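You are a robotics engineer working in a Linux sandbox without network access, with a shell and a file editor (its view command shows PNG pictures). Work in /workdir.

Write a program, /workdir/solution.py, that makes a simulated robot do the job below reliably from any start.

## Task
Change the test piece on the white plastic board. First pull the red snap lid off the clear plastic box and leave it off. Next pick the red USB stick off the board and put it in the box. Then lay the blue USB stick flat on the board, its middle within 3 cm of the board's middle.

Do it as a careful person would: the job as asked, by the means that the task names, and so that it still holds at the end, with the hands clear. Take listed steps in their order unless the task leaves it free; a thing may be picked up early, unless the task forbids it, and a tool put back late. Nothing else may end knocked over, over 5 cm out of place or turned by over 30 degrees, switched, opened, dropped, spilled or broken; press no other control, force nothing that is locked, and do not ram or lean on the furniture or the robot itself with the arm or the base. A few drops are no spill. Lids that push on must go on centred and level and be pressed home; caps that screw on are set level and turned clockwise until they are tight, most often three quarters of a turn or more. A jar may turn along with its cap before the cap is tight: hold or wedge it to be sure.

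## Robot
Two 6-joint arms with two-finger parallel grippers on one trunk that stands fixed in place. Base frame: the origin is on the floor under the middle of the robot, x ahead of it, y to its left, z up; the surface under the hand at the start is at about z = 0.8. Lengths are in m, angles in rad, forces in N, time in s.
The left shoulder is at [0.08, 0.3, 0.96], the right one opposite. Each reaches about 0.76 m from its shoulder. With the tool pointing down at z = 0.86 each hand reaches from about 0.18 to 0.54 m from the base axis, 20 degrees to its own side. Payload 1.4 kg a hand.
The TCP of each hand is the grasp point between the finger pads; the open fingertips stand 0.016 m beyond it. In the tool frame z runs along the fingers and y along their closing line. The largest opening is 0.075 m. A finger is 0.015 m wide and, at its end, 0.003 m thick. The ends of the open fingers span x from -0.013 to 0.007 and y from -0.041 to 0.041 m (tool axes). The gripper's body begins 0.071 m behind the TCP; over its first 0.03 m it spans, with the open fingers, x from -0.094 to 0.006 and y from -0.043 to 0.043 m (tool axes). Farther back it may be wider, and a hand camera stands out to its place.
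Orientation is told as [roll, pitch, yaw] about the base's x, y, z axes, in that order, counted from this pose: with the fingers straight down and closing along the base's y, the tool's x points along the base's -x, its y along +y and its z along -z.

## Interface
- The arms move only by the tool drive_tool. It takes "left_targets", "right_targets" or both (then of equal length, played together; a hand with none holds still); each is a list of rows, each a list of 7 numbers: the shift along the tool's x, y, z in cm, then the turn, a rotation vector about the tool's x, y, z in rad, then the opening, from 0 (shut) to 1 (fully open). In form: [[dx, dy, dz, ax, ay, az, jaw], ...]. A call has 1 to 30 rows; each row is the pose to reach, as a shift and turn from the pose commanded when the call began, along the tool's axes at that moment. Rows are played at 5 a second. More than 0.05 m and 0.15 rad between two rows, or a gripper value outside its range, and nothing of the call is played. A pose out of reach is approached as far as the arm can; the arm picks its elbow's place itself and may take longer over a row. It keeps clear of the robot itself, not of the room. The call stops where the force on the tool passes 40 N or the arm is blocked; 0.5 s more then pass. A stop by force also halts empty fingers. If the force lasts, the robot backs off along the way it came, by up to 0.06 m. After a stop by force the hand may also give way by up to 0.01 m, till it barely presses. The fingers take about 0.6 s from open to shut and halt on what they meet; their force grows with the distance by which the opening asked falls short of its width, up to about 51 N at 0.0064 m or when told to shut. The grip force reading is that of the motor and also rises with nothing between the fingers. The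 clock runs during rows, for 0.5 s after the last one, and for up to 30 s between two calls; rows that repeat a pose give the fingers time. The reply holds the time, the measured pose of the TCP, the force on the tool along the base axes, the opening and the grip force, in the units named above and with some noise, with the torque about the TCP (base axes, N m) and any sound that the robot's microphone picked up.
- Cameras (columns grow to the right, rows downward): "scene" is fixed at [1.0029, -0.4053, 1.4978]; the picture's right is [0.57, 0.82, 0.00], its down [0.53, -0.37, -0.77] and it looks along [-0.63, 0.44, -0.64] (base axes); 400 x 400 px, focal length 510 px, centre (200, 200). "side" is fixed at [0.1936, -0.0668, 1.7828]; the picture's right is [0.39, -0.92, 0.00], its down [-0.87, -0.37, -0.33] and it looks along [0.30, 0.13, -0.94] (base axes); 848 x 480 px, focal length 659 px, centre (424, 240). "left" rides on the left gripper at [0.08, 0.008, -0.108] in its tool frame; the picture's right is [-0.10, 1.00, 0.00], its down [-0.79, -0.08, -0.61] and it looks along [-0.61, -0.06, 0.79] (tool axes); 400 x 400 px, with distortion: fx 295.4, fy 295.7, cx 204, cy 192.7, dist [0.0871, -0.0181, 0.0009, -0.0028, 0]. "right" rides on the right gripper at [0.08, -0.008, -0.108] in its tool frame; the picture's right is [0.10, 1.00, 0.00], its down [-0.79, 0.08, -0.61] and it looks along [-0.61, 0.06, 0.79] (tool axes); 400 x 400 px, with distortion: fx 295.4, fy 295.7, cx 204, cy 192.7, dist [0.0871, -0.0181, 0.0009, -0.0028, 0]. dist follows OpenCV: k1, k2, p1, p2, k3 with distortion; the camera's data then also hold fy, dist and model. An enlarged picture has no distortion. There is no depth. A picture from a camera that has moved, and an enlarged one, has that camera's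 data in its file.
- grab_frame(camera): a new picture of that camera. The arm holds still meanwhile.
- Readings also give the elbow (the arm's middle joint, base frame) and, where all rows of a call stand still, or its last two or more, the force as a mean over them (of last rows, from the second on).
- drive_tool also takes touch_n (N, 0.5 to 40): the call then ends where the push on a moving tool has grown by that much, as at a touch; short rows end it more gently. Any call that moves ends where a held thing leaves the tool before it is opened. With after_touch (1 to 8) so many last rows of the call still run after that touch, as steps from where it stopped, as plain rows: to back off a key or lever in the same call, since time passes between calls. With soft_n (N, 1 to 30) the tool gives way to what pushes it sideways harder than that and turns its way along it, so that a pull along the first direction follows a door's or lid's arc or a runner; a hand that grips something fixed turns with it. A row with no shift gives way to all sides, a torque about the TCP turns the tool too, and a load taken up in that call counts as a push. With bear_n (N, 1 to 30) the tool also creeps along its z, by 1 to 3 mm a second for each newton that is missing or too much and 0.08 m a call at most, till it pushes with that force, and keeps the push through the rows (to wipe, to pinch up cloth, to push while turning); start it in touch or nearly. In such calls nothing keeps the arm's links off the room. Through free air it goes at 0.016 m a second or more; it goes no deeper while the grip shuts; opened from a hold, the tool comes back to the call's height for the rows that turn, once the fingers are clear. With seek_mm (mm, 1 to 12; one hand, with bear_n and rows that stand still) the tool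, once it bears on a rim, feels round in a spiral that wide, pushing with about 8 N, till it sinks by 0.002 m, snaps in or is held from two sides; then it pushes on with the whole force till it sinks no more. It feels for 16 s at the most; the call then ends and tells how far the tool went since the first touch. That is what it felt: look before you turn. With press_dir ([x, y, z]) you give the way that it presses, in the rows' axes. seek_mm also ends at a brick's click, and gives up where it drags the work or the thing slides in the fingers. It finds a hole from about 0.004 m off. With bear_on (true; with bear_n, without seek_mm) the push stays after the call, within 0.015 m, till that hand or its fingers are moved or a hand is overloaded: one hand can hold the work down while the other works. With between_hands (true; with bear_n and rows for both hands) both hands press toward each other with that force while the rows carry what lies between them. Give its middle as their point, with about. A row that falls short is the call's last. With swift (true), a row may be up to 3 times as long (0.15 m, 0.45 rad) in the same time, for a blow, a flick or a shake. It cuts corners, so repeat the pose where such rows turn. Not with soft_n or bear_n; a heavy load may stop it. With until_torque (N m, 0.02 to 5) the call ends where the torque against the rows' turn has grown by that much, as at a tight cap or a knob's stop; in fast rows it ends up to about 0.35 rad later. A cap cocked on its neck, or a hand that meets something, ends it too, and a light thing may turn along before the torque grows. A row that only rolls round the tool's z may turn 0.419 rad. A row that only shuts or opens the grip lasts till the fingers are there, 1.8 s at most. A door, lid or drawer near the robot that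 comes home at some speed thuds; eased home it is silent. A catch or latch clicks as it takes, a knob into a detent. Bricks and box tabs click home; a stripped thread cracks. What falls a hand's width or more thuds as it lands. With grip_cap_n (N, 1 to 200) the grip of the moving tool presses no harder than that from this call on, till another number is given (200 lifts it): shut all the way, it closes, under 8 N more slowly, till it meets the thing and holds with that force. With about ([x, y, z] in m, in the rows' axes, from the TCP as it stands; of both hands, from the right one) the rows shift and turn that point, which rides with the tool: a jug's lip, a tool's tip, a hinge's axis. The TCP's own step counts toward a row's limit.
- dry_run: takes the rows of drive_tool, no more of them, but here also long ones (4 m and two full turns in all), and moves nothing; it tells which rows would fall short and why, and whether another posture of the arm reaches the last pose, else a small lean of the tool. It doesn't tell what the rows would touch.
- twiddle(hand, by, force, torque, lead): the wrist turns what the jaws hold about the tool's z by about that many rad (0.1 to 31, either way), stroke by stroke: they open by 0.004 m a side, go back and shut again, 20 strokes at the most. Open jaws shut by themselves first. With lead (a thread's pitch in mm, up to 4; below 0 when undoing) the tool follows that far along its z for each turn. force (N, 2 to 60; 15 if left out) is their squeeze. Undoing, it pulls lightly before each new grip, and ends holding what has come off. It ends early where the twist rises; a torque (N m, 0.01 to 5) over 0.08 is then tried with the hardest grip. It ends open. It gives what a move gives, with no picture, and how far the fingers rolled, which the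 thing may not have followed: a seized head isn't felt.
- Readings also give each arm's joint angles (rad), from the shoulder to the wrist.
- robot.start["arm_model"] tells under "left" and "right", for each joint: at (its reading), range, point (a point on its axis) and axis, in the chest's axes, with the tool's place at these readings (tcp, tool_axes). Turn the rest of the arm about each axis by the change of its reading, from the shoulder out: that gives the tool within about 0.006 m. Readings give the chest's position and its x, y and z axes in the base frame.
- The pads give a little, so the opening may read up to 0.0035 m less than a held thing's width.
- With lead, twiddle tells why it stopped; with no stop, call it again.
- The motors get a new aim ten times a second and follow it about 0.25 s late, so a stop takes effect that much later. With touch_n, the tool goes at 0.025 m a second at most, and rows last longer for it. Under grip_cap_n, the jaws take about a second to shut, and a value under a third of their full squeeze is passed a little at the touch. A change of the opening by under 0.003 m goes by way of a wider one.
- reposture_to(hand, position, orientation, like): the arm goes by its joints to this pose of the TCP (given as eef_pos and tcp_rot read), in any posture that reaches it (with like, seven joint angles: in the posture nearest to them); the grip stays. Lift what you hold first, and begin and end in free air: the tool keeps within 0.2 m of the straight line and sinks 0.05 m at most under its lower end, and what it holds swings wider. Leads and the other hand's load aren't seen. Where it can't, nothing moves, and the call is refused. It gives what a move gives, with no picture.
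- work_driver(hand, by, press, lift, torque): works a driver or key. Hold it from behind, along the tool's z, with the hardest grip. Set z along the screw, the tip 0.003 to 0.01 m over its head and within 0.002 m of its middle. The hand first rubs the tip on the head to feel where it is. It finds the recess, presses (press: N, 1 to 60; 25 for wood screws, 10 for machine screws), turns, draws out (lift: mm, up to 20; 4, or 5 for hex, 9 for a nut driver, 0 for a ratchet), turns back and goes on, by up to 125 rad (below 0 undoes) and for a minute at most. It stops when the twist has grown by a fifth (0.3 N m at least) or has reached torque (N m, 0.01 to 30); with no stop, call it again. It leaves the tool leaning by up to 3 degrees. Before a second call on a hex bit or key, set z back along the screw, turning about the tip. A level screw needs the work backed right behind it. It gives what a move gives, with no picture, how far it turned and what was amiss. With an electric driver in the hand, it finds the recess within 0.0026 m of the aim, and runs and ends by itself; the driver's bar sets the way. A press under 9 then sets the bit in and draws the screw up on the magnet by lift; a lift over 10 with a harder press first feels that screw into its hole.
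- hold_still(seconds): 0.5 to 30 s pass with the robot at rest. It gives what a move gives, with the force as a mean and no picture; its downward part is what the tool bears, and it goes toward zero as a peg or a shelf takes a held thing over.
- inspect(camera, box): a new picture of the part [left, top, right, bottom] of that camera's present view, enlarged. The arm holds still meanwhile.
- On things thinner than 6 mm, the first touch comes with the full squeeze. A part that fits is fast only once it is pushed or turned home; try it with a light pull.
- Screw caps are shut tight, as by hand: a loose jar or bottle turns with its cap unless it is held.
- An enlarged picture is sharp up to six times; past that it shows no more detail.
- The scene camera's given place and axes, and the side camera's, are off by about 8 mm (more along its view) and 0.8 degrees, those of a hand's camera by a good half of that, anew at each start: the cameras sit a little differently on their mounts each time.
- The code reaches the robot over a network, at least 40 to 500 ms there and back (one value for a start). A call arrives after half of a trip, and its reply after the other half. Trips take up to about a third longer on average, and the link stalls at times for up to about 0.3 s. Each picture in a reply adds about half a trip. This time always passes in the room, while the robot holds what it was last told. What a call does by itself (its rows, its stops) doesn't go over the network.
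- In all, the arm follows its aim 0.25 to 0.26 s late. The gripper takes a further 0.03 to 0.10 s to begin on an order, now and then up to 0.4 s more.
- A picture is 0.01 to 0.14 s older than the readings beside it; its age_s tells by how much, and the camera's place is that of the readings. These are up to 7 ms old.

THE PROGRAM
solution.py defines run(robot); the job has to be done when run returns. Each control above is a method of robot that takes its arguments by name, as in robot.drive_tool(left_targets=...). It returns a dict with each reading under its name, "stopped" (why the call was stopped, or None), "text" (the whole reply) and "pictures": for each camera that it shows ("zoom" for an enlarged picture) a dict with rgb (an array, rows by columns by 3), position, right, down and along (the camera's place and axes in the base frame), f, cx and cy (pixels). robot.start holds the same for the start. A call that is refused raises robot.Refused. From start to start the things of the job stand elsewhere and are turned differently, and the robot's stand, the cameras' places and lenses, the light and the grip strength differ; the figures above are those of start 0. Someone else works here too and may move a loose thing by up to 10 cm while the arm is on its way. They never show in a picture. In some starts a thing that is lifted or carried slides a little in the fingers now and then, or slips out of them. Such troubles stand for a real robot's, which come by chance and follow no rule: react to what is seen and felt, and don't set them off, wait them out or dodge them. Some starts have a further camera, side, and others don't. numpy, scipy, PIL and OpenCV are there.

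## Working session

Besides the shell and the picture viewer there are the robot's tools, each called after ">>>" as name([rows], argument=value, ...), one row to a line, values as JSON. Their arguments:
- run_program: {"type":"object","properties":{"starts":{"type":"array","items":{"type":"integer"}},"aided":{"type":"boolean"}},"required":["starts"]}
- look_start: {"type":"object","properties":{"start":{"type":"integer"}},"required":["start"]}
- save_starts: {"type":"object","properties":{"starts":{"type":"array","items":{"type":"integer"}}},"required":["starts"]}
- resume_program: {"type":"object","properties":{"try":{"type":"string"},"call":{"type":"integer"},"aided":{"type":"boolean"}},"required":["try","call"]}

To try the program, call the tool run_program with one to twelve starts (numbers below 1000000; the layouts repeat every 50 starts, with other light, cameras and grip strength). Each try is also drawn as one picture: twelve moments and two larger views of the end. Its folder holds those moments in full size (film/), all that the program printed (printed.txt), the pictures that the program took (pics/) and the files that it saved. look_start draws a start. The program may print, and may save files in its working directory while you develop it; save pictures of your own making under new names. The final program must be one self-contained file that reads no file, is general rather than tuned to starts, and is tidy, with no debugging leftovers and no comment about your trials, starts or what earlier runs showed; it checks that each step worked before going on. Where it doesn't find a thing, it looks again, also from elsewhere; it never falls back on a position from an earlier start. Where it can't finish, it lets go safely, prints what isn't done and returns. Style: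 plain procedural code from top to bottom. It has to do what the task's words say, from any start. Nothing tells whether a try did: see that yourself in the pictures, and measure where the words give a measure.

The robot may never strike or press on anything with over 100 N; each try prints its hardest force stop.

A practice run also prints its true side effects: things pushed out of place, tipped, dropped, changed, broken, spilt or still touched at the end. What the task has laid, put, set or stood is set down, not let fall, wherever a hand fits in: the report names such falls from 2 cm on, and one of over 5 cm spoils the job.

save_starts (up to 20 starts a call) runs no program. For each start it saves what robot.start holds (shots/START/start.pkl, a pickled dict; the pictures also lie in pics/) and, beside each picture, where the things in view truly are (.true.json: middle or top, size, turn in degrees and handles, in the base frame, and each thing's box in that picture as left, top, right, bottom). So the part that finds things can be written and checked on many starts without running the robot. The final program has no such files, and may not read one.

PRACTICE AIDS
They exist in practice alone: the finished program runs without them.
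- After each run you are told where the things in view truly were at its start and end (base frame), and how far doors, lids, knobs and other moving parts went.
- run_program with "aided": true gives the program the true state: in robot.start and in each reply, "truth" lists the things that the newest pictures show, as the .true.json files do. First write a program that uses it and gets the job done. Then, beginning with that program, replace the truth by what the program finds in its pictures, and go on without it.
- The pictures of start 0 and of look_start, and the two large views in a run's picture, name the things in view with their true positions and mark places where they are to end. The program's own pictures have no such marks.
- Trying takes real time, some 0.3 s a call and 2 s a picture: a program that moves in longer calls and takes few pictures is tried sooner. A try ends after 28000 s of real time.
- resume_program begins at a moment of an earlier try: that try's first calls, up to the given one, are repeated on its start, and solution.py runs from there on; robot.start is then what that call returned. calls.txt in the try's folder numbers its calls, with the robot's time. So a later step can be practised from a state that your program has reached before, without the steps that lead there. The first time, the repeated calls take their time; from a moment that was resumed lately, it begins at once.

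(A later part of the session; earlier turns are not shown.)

>>> run_program(starts=[409,410,411,413,414,415,416,417,418,419,443,450])

```text
start 409: the program ran to its end; ended at 579 s after 434 calls; force stops 0; side effects: none; picture: runs/044_start409/film.png
truly, at the start (base frame, m): sample box middle [0.459, -0.22, 0.83], turned -90.0 degrees; usb stick middle [0.554, 0.145, 0.817], turned 10.0 degrees; usb stick middle [0.37, -0.271, 0.804], turned -90.0 degrees; white plastic board middle [0.491, 0.103, 0.806], turned 10.0 degrees; lid middle [0.459, -0.22, 0.859], turned -90.0 degrees; usb stick middle [0.649, -0.4, 0.804], turned -94.0 degrees; dowel pin middle [0.714, -0.261, 0.829], turned -90.0 degrees; dowel pin middle [0.714, -0.209, 0.829], turned -90.0 degrees; usb stick middle [0.704, -0.405, 0.804], turned -85.0 degrees; usb stick middle [0.654, -0.505, 0.804], turned -87.0 degrees; pin stand middle [0.74, -0.235, 0.809], turned -90.0 degrees; red test lead middle [0.745, 0.194, 0.803]; dowel pin middle [0.766, -0.261, 0.829], turned -90.0 degrees; usb stick middle [0.709, -0.5, 0.804], turned -96.0 degrees; dowel pin middle [0.766, -0.209, 0.829], turned -90.0 degrees; usb stick middle [0.759, -0.4, 0.804], turned -102.0 degrees
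truly, at the end (base frame, m): sample box middle [0.47, -0.222, 0.83], turned -90.0 degrees; usb stick middle [0.468, -0.217, 0.808], turned 92.0 degrees; usb stick middle [0.489, 0.107, 0.817], turned 90.0 degrees; white plastic board middle [0.491, 0.103, 0.806], turned 10.0 degrees; lid middle [0.388, -0.554, 0.813], turned -110.0 degrees; usb stick middle [0.654, -0.505, 0.804], turned -87.0 degrees
Done.

start 410: the program ran to its end; ended at 584 s after 377 calls; force stops 0; side effects: none; picture: runs/044_start410/film.png
truly, at the start (base frame, m): sample box middle [0.416, -0.22, 0.83], turned -90.0 degrees; usb stick middle [0.455, 0.094, 0.817], turned -85.0 degrees; usb stick middle [0.326, -0.256, 0.804], turned -90.0 degrees; white plastic board middle [0.418, 0.161, 0.806], turned -85.0 degrees; lid middle [0.416, -0.22, 0.859], turned -90.0 degrees; usb stick middle [0.606, -0.4, 0.804], turned -94.0 degrees; usb stick middle [0.661, -0.405, 0.804], turned -85.0 degrees; usb stick middle [0.611, -0.505, 0.804], turned -87.0 degrees; camera target plate middle [0.294, 0.013, 0.813], turned -85.0 degrees; dowel pin middle [0.714, -0.261, 0.829], turned -90.0 degrees; dowel pin middle [0.714, -0.209, 0.829], turned -90.0 degrees; usb stick middle [0.716, -0.4, 0.804], turned -102.0 degrees; usb stick middle [0.666, -0.5, 0.804], turned -96.0 degrees; pin stand middle [0.74, -0.235, 0.809], turned -90.0 degrees; red test lead middle [0.745, 0.194, 0.803]; dowel pin middle [0.766, -0.261, 0.829], turned -90.0 degrees
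truly, at the end (base frame, m): sample box middle [0.424, -0.226, 0.83], turned -91.0 degrees; usb stick middle [0.423, -0.234, 0.808], turned 89.0 degrees; usb stick middle [0.424, 0.15, 0.817], turned 93.0 degrees; white plastic board middle [0.418, 0.161, 0.806], turned -84.0 degrees; lid middle [0.402, -0.491, 0.813], turned -114.0 degrees; usb stick middle [0.611, -0.505, 0.804], turned -87.0 degrees; usb stick middle [0.606, -0.4, 0.804], turned -94.0 degrees; usb stick middle [0.666, -0.5, 0.804], turned -96.0 degrees
Done.

start 411: the program ran to its end; ended at 471 s after 337 calls; force stops 0; side effects: none; picture: runs/044_start411/film.png
truly, at the start (base frame, m): sample box middle [0.5, -0.114, 0.83], turned -90.0 degrees; usb stick middle [0.568, 0.259, 0.817], turned -20.0 degrees; usb stick middle [0.402, -0.095, 0.804], turned -90.0 degrees; white plastic board middle [0.492, 0.254, 0.806], turned -20.0 degrees; lid middle [0.5, -0.114, 0.859], turned -90.0 degrees; camera target plate middle [0.574, 0.079, 0.813], turned -20.0 degrees; usb stick middle [0.69, -0.294, 0.804], turned -94.0 degrees; usb stick middle [0.695, -0.399, 0.804], turned -87.0 degrees; dowel pin middle [0.714, -0.211, 0.829], turned -90.0 degrees; dowel pin middle [0.714, -0.159, 0.829], turned -90.0 degrees; usb stick middle [0.745, -0.299, 0.804], turned -85.0 degrees; red test lead middle [0.745, 0.244, 0.803]; pin stand middle [0.74, -0.185, 0.809], turned -90.0 degrees; usb stick middle [0.75, -0.394, 0.804], turned -96.0 degrees; dowel pin middle [0.766, -0.211, 0.829], turned -90.0 degrees; dowel pin middle [0.766, -0.159, 0.829], turned -90.0 degrees
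truly, at the end (base frame, m): sample box middle [0.507, -0.116, 0.83], turned -90.0 degrees; usb stick middle [0.51, -0.124, 0.808], turned 77.0 degrees; usb stick middle [0.486, 0.263, 0.817], turned -89.0 degrees; white plastic board middle [0.492, 0.254, 0.806], turned -20.0 degrees; lid middle [0.407, -0.372, 0.813], turned -111.0 degrees
Done.

start 413: the program ran to its end; ended at 410 s after 325 calls; force stops 0; side effects: none; picture: runs/044_start413/film.png
truly, at the start (base frame, m): sample box middle [0.392, -0.17, 0.83], turned -90.0 degrees; usb stick middle [0.491, 0.151, 0.817], turned -15.0 degrees; usb stick middle [0.285, -0.253, 0.804], turned -90.0 degrees; white plastic board middle [0.416, 0.14, 0.806], turned -15.0 degrees; lid middle [0.392, -0.17, 0.859], turned -90.0 degrees; usb stick middle [0.582, -0.35, 0.804], turned -94.0 degrees; usb stick middle [0.637, -0.355, 0.804], turned -85.0 degrees; usb stick middle [0.587, -0.455, 0.804], turned -87.0 degrees; dowel pin middle [0.664, -0.211, 0.829], turned -90.0 degrees; usb stick middle [0.642, -0.45, 0.804], turned -96.0 degrees; camera target plate middle [0.511, -0.028, 0.813], turned -16.0 degrees; dowel pin middle [0.664, -0.159, 0.829], turned -90.0 degrees; usb stick middle [0.692, -0.35, 0.804], turned -102.0 degrees; red test lead middle [0.695, 0.244, 0.803]; pin stand middle [0.69, -0.185, 0.809], turned -90.0 degrees; dowel pin middle [0.716, -0.211, 0.829], turned -90.0 degrees
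truly, at the end (base frame, m): sample box middle [0.392, -0.175, 0.83], turned -91.0 degrees; usb stick middle [0.392, -0.176, 0.808], turned 88.0 degrees; usb stick middle [0.418, 0.137, 0.817], turned -150.0 degrees; white plastic board middle [0.416, 0.14, 0.806], turned -15.0 degrees; lid middle [0.45, -0.469, 0.813], turned -110.0 degrees; usb stick middle [0.587, -0.455, 0.804], turned -87.0 degrees; usb stick middle [0.582, -0.35, 0.804], turned -94.0 degrees; usb stick middle [0.642, -0.45, 0.804], turned -96.0 degrees
truly, parts that move: bench scale tare button slides from 0 (shut) to 2 (open) mm: -0 at the start, -0 to -0 on the way, -0 at the end
Done.

start 414: the program ran to its end; ended at 515 s after 346 calls; force stops 0; side effects: none; picture: runs/044_start414/film.png
truly, at the start (base frame, m): sample box middle [0.55, -0.117, 0.83], turned -90.0 degrees; usb stick middle [0.403, 0.169, 0.817], turned 178.0 degrees; usb stick middle [0.353, -0.119, 0.804], turned -90.0 degrees; white plastic board middle [0.474, 0.197, 0.806], turned 178.0 degrees; camera target plate middle [0.342, 0.339, 0.813], turned 177.0 degrees; lid middle [0.55, -0.117, 0.859], turned -90.0 degrees; dowel pin middle [0.764, -0.211, 0.829], turned -90.0 degrees; dowel pin middle [0.764, -0.159, 0.829], turned -90.0 degrees; red test lead middle [0.795, 0.244, 0.803]; pin stand middle [0.79, -0.185, 0.809], turned -90.0 degrees; dowel pin middle [0.816, -0.211, 0.829], turned -90.0 degrees; dowel pin middle [0.816, -0.159, 0.829], turned -90.0 degrees
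truly, at the end (base frame, m): sample box middle [0.531, -0.12, 0.83], turned -90.0 degrees; usb stick middle [0.532, -0.129, 0.808], turned -90.0 degrees; usb stick middle [0.481, 0.187, 0.817], turned -92.0 degrees; white plastic board middle [0.474, 0.197, 0.806], turned 178.0 degrees; lid middle [0.43, -0.389, 0.813], turned -107.0 degrees; camera target plate middle [0.342, 0.339, 0.813], turned 177.0 degrees
Done.

start 415: the program ran to its end; ended at 590 s after 452 calls; force stops 0; side effects: none; picture: runs/044_start415/film.png
truly, at the start (base frame, m): sample box middle [0.5, -0.266, 0.83], turned -90.0 degrees; usb stick middle [0.52, 0.03, 0.817], turned -84.0 degrees; usb stick middle [0.356, -0.357, 0.804], turned -90.0 degrees; white plastic board middle [0.482, 0.096, 0.806], turned -84.0 degrees; lid middle [0.5, -0.266, 0.859], turned -90.0 degrees; camera target plate middle [0.36, -0.054, 0.813], turned -84.0 degrees; dowel pin middle [0.714, -0.261, 0.829], turned -90.0 degrees; dowel pin middle [0.714, -0.209, 0.829], turned -90.0 degrees; usb stick middle [0.69, -0.446, 0.804], turned -94.0 degrees; pin stand middle [0.74, -0.235, 0.809], turned -90.0 degrees; red test lead middle [0.745, 0.194, 0.803]; dowel pin middle [0.766, -0.261, 0.829], turned -90.0 degrees; dowel pin middle [0.766, -0.209, 0.829], turned -90.0 degrees; usb stick middle [0.745, -0.451, 0.804], turned -85.0 degrees; usb stick middle [0.695, -0.551, 0.804], turned -87.0 degrees; usb stick middle [0.8, -0.446, 0.804], turned -102.0 degrees
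truly, at the end (base frame, m): sample box middle [0.5, -0.268, 0.83], turned -90.0 degrees; usb stick middle [0.498, -0.27, 0.808], turned 87.0 degrees; usb stick middle [0.483, 0.096, 0.817], turned -89.0 degrees; white plastic board middle [0.482, 0.096, 0.806], turned -83.0 degrees; lid middle [0.431, -0.53, 0.813], turned -111.0 degrees
truly, parts that move: bench scale tare button slides from 0 (shut) to 2 (open) mm: -0 at the start, -0 to -0 on the way, -0 at the end
Done.

start 416: the program ran to its end; ended at 611 s after 398 calls; force stops 0; side effects: none; picture: runs/044_start416/film.png
truly, at the start (base frame, m): sample box middle [0.518, -0.17, 0.83], turned -90.0 degrees; usb stick middle [0.468, 0.105, 0.817], turned -164.0 degrees; usb stick middle [0.436, -0.19, 0.804], turned -90.0 degrees; white plastic board middle [0.527, 0.153, 0.806], turned -164.0 degrees; camera target plate middle [0.359, 0.249, 0.813], turned -165.0 degrees; lid middle [0.518, -0.17, 0.859], turned -90.0 degrees; usb stick middle [0.708, -0.35, 0.804], turned -94.0 degrees; usb stick middle [0.713, -0.455, 0.804], turned -87.0 degrees; usb stick middle [0.763, -0.355, 0.804], turned -85.0 degrees; dowel pin middle [0.764, -0.211, 0.829], turned -90.0 degrees; dowel pin middle [0.764, -0.159, 0.829], turned -90.0 degrees; usb stick middle [0.768, -0.45, 0.804], turned -96.0 degrees; pin stand middle [0.79, -0.185, 0.809], turned -90.0 degrees; red test lead middle [0.795, 0.244, 0.803]; usb stick middle [0.818, -0.35, 0.804], turned -102.0 degrees; dowel pin middle [0.816, -0.211, 0.829], turned -90.0 degrees
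truly, at the end (base frame, m): sample box middle [0.529, -0.172, 0.83], turned -91.0 degrees; usb stick middle [0.527, -0.16, 0.808], turned -91.0 degrees; usb stick middle [0.521, 0.157, 0.817], turned -61.0 degrees; white plastic board middle [0.527, 0.153, 0.806], turned -164.0 degrees; lid middle [0.444, -0.433, 0.813], turned -115.0 degrees; camera target plate middle [0.359, 0.248, 0.813], turned -165.0 degrees
Done.

start 417: the program ran to its end; ended at 410 s after 325 calls; force stops 0; side effects: none; picture: runs/044_start417/film.png
truly, at the start (base frame, m): sample box middle [0.448, -0.12, 0.83], turned -90.0 degrees; usb stick middle [0.53, 0.251, 0.817], turned -25.0 degrees; usb stick middle [0.31, -0.163, 0.804], turned -90.0 degrees; white plastic board middle [0.454, 0.253, 0.806], turned -25.0 degrees; lid middle [0.448, -0.12, 0.859], turned -90.0 degrees; usb stick middle [0.638, -0.3, 0.804], turned -94.0 degrees; camera target plate middle [0.519, 0.071, 0.813], turned -26.0 degrees; usb stick middle [0.643, -0.405, 0.804], turned -87.0 degrees; usb stick middle [0.693, -0.305, 0.804], turned -85.0 degrees; usb stick middle [0.698, -0.4, 0.804], turned -96.0 degrees; dowel pin middle [0.714, -0.161, 0.829], turned -90.0 degrees; red test lead middle [0.745, 0.294, 0.803]; usb stick middle [0.748, -0.3, 0.804], turned -102.0 degrees; dowel pin middle [0.714, -0.109, 0.829], turned -90.0 degrees; pin stand middle [0.74, -0.135, 0.809], turned -90.0 degrees; dowel pin middle [0.766, -0.161, 0.829], turned -90.0 degrees
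truly, at the end (base frame, m): sample box middle [0.456, -0.121, 0.83], turned -91.0 degrees; usb stick middle [0.457, -0.124, 0.808], turned 91.0 degrees; usb stick middle [0.454, 0.262, 0.817], turned -94.0 degrees; white plastic board middle [0.454, 0.253, 0.806], turned -25.0 degrees; lid middle [0.407, -0.413, 0.813], turned -112.0 degrees; usb stick middle [0.643, -0.405, 0.804], turned -87.0 degrees
Done.

start 418: the program ran to its end; ended at 538 s after 389 calls; force stops 0; side effects: none; picture: runs/044_start418/film.png
truly, at the start (base frame, m): sample box middle [0.5, -0.273, 0.83], turned -90.0 degrees; usb stick middle [0.472, 0.006, 0.817], turned -60.0 degrees; usb stick middle [0.333, -0.317, 0.804], turned -90.0 degrees; white plastic board middle [0.411, 0.051, 0.806], turned -59.0 degrees; lid middle [0.5, -0.273, 0.859], turned -90.0 degrees; camera target plate middle [0.361, -0.136, 0.813], turned -60.0 degrees; dowel pin middle [0.714, -0.261, 0.829], turned -90.0 degrees; dowel pin middle [0.714, -0.209, 0.829], turned -90.0 degrees; usb stick middle [0.69, -0.453, 0.804], turned -94.0 degrees; pin stand middle [0.74, -0.235, 0.809], turned -90.0 degrees; red test lead middle [0.745, 0.194, 0.803]; dowel pin middle [0.766, -0.261, 0.829], turned -90.0 degrees; dowel pin middle [0.766, -0.209, 0.829], turned -90.0 degrees; usb stick middle [0.745, -0.458, 0.804], turned -85.0 degrees; usb stick middle [0.695, -0.558, 0.804], turned -87.0 degrees; usb stick middle [0.8, -0.453, 0.804], turned -102.0 degrees
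truly, at the end (base frame, m): sample box middle [0.495, -0.281, 0.83], turned -91.0 degrees; usb stick middle [0.49, -0.288, 0.808], turned 91.0 degrees; usb stick middle [0.405, 0.046, 0.817], turned 91.0 degrees; white plastic board middle [0.411, 0.051, 0.806], turned -60.0 degrees; lid middle [0.411, -0.571, 0.813], turned -110.0 degrees
Done.

start 419: the program ran to its end; ended at 561 s after 399 calls; force stops 0; side effects: none; picture: runs/044_start419/film.png
truly, at the start (base frame, m): sample box middle [0.55, -0.205, 0.83], turned -90.0 degrees; usb stick middle [0.54, 0.076, 0.817], turned -75.0 degrees; usb stick middle [0.449, -0.151, 0.804], turned -90.0 degrees; white plastic board middle [0.493, 0.136, 0.806], turned -75.0 degrees; lid middle [0.55, -0.205, 0.859], turned -90.0 degrees; camera target plate middle [0.395, -0.031, 0.813], turned -76.0 degrees; usb stick middle [0.74, -0.385, 0.804], turned -94.0 degrees; dowel pin middle [0.764, -0.211, 0.829], turned -90.0 degrees; dowel pin middle [0.764, -0.159, 0.829], turned -90.0 degrees; usb stick middle [0.745, -0.49, 0.804], turned -87.0 degrees; red test lead middle [0.795, 0.244, 0.803]; pin stand middle [0.79, -0.185, 0.809], turned -90.0 degrees; usb stick middle [0.795, -0.39, 0.804], turned -85.0 degrees; dowel pin middle [0.816, -0.211, 0.829], turned -90.0 degrees; dowel pin middle [0.816, -0.159, 0.829], turned -90.0 degrees
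truly, at the end (base frame, m): sample box middle [0.545, -0.204, 0.83], turned -90.0 degrees; usb stick middle [0.551, -0.202, 0.808], turned 89.0 degrees; usb stick middle [0.495, 0.13, 0.817], turned 86.0 degrees; white plastic board middle [0.493, 0.136, 0.806], turned -75.0 degrees; lid middle [0.43, -0.507, 0.813], turned -109.0 degrees
truly, parts that move: bench scale tare button slides from 0 (shut) to 2 (open) mm: -0 at the start, -0 to -0 on the way, -0 at the end
Done.

start 443: the program ran to its end; ended at 380 s after 290 calls; force stops 0; side effects: none; picture: runs/044_start443/film.png
truly, at the start (base frame, m): sample box middle [0.543, -0.12, 0.83], turned -90.0 degrees; usb stick middle [0.335, 0.144, 0.817], turned -166.0 degrees; usb stick middle [0.313, -0.156, 0.804], turned -90.0 degrees; white plastic board middle [0.396, 0.19, 0.806], turned -166.0 degrees; camera target plate middle [0.232, 0.292, 0.813], turned -167.0 degrees; lid middle [0.543, -0.12, 0.859], turned -90.0 degrees; dowel pin middle [0.714, -0.161, 0.829], turned -90.0 degrees; red test lead middle [0.745, 0.294, 0.803]; dowel pin middle [0.714, -0.109, 0.829], turned -90.0 degrees; pin stand middle [0.74, -0.135, 0.809], turned -90.0 degrees; dowel pin middle [0.766, -0.161, 0.829], turned -90.0 degrees; crimp pin middle [0.754, 0.094, 0.803], turned -59.0 degrees; dowel pin middle [0.766, -0.109, 0.829], turned -90.0 degrees
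truly, at the end (base frame, m): sample box middle [0.518, -0.125, 0.83], turned -91.0 degrees; usb stick middle [0.521, -0.124, 0.808], turned -93.0 degrees; usb stick middle [0.398, 0.192, 0.817], turned -92.0 degrees; white plastic board middle [0.396, 0.19, 0.806], turned -166.0 degrees; lid middle [0.415, -0.383, 0.813], turned -106.0 degrees; camera target plate middle [0.232, 0.292, 0.813], turned -167.0 degrees
Done.

start 450: the program ran to its end; ended at 504 s after 400 calls; force stops 0; side effects: none; picture: runs/044_start450/film.png
truly, at the start (base frame, m): sample box middle [0.55, -0.152, 0.83], turned -90.0 degrees; usb stick middle [0.494, 0.176, 0.817], turned -175.0 degrees; usb stick middle [0.443, -0.061, 0.804], turned -90.0 degrees; white plastic board middle [0.561, 0.212, 0.806], turned -175.0 degrees; camera target plate middle [0.414, 0.337, 0.813], turned -176.0 degrees; lid middle [0.55, -0.152, 0.859], turned -90.0 degrees; usb stick middle [0.74, -0.332, 0.804], turned -94.0 degrees; dowel pin middle [0.764, -0.261, 0.829], turned -90.0 degrees; usb stick middle [0.745, -0.437, 0.804], turned -87.0 degrees; dowel pin middle [0.764, -0.209, 0.829], turned -90.0 degrees; pin stand middle [0.79, -0.235, 0.809], turned -90.0 degrees; usb stick middle [0.795, -0.337, 0.804], turned -85.0 degrees; dowel pin middle [0.816, -0.261, 0.829], turned -90.0 degrees; red test lead middle [0.795, 0.194, 0.803]; usb stick middle [0.8, -0.432, 0.804], turned -96.0 degrees; dowel pin middle [0.816, -0.209, 0.829], turned -90.0 degrees
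truly, at the end (base frame, m): sample box middle [0.542, -0.154, 0.83], turned -94.0 degrees; usb stick middle [0.557, -0.155, 0.808], turned -108.0 degrees; usb stick middle [0.563, 0.205, 0.817], turned -1.0 degrees; white plastic board middle [0.561, 0.212, 0.806], turned -175.0 degrees; lid middle [0.433, -0.428, 0.813], turned -107.0 degrees; camera target plate middle [0.414, 0.337, 0.813], turned -176.0 degrees
Done.
```

```bash
cd /workdir && cmp solution.py final_v7.py && cmp solution.py runs/044_start450/solution.py && echo same; python - <<'EOF'
import glob,os
def seq(d):
    P=sorted((int(f.split('_')[0]),f.split('_')[1][:-4]) for f in os.listdir(d+'/pics') if f.endswith('.png'))
    out='';last=0
    for n,c in P:
        if n-last>9: out+=f' ({n-last}) '
        out+={'left':'L','right':'R','side':'','scene':'s'}[c]; last=n
    return out
for d in ['runs/042_start244','runs/043_start405','runs/039_start213']+sorted(glob.glob('runs/044_*')): print(d[5:].replace('_start',' '),seq(d))
EOF
```

```text
same
042 244 LRssRsRRR (23) LLLLLLLLL (99) sssLLL (29) sLLL (52) sRRR (15) RR (41) ssLLL (51) sLLL (51) ss
043 405 LRssRsRRR (18) LLLLLL (97) sssLLLLLLL (52) sRRR (19) RR (40) ssRRR (19) sLLL (49) sLLL (51) ss
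039 213 LRsRsRsRRR (23) LLLLLLLL (80) sRRRRRR (50) sRssLLL (15) LL (42) ssRRR (48) ss
044 409 LRsRsRsRRR (21) LLLLLLLLLLLLLLLL (98) sssLLL (59) sRRRRRRR (17) RR (39) ssRRR (53) sLLL (53) ss
044 410 LRssRsRRR (18) LLLLLL (96) sssLLL (51) sRRR (14) RR (41) ssRRR (51) sLLL (49) ss
044 411 LRssRsRRR (19) LLLLLLLL (101) sssLLL (57) sRRR (15) RRRR (40) ssLLL (49) ss
044 413 LRsRsRsRRR (23) LLLLLLLL (100) sssLLL (56) sRRR (13) RR (41) ssRRR (47) ss
044 414 LRssRsRRR (20) LLLLLLLLL (104) sssLLL (56) sRRR (15) RR (42) ssLLL (56) ss
044 415 LRssRsRRR (19) LLLLLLLL (100) sssLLL (51) sRRR (19) RR (40) ssRRR (52) sLLL (54) sLLL (47) ss
044 416 LRssRsRRR (23) LLLLLLLL (99) sssLLL (57) sRRR (14) RR (41) ssRRRR (51) sLLL (52) ss
044 417 LRssRsRRR (20) LLLLLL (100) sssLLL (59) sRRR (13) RR (40) ssLLL (46) ss
044 418 LRssRsRRR (20) LLLLLLLL (99) sssLLL (56) sRRR (14) RR (42) ssRRR (53) sLLL (53) ss
044 419 LRssRsRRR (23) LLLLL (101) sssLLL (54) sRRR (18) RR (39) ssRRR (56) sLLL (54) ss
044 443 LRssRsRRR (24) LLLLLLLL (101) sssRRRRRR (15) RR (42) ssLLL (55) ss
044 450 LRssRsRRR (28) LLLLLLL (102) sssLLL (55) sRRR (15) RR (40) ssLLL (49) sLLL (55) ss
```

View /workdir/runs/044_start409/film.png

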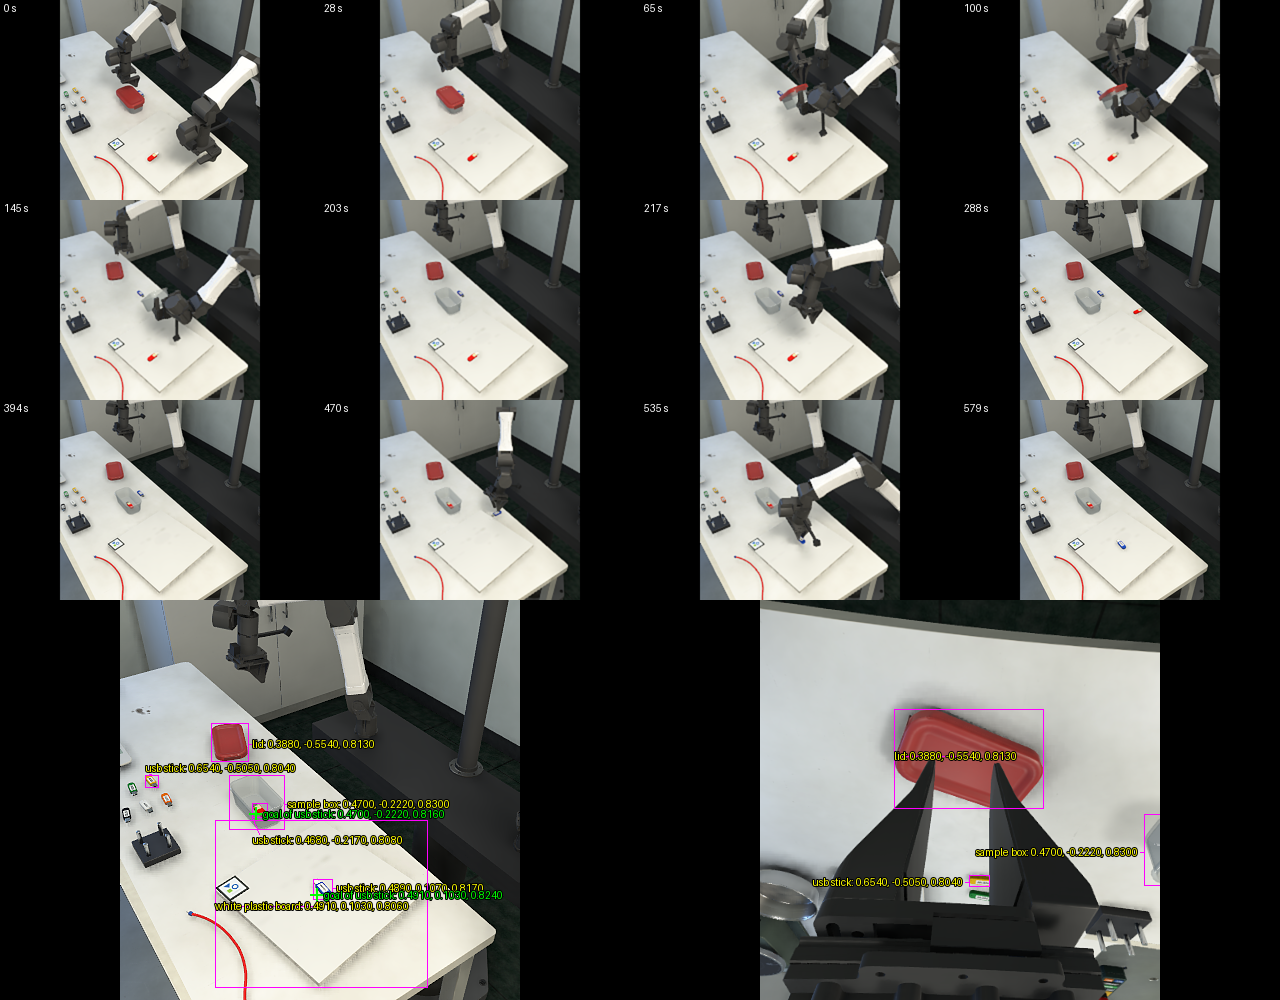

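```bash
cd /workdir && ls runs | sed 's/_start.*//' | uniq -c | awk '{printf "%s:%s ",$2,$1}'; echo; ls runs | grep -E "^00[1-3]_|^03[1-3]_" | tr '\n' ' '; echo; wc -l runs/001_*/solution.py runs/002_*/solution.py | head; head -c 300 runs/001_*/printed.txt; echo; tail -22 solution.py
```

```text
004:1 005:1 006:1 007:1 008:1 009:1 010:1 011:1 012:1 013:1 014:1 015:2 016:6 018:4 019:12 020:12 021:1 022:1 023:6 024:1 025:1 026:12 027:12 028:10 029:6 030:5 031:4 032:12 033:2 034:1 035:1 036:1 037:1 038:1 039:12 040:1 041:12 042:12 043:12 044:12 
031_start154 031_start157 031_start161 031_start164 032_start200 032_start201 032_start203 032_start204 032_start205 032_start206 032_start207 032_start208 032_start209 032_start210 032_start211 032_start212 033_start200 033_start211 
0 total

            set_jaw(hand, gap(hand) + 0.012)
        park(hand)


def run(robot):
    state.clear()
    state.update(robot=robot, now=dict(robot.start), jaw={hand: 1.0 for hand in HANDS},
                 mounts={hand: [] for hand in HANDS})
    steps = [(find_workplace, "find the board with the red stick"),
             (take_lid_off, "take the lid off the box"),
             (put_red_in_box, "put the red stick in the box"),
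             (lay_blue_on_board, "lay the blue stick on the board"),
             (leave_box_in_place, "leave the box in its place")]
    try:
        for hand in HANDS:
            take_in(hand, robot.start["pictures"][hand])
        while steps and steps[0][0]():
            steps.pop(0)
    except robot.Refused as refusal:
        print("A move was refused:", refusal)
    let_go()
    print("Not done: " + "; ".join(text for _, text in steps) if steps else "Done.")
wc: 'runs/001_*/solution.py': No such file or directory
wc: 'runs/002_*/solution.py': No such file or directory
head: cannot open 'runs/001_*/printed.txt' for reading: No such file or directory
```

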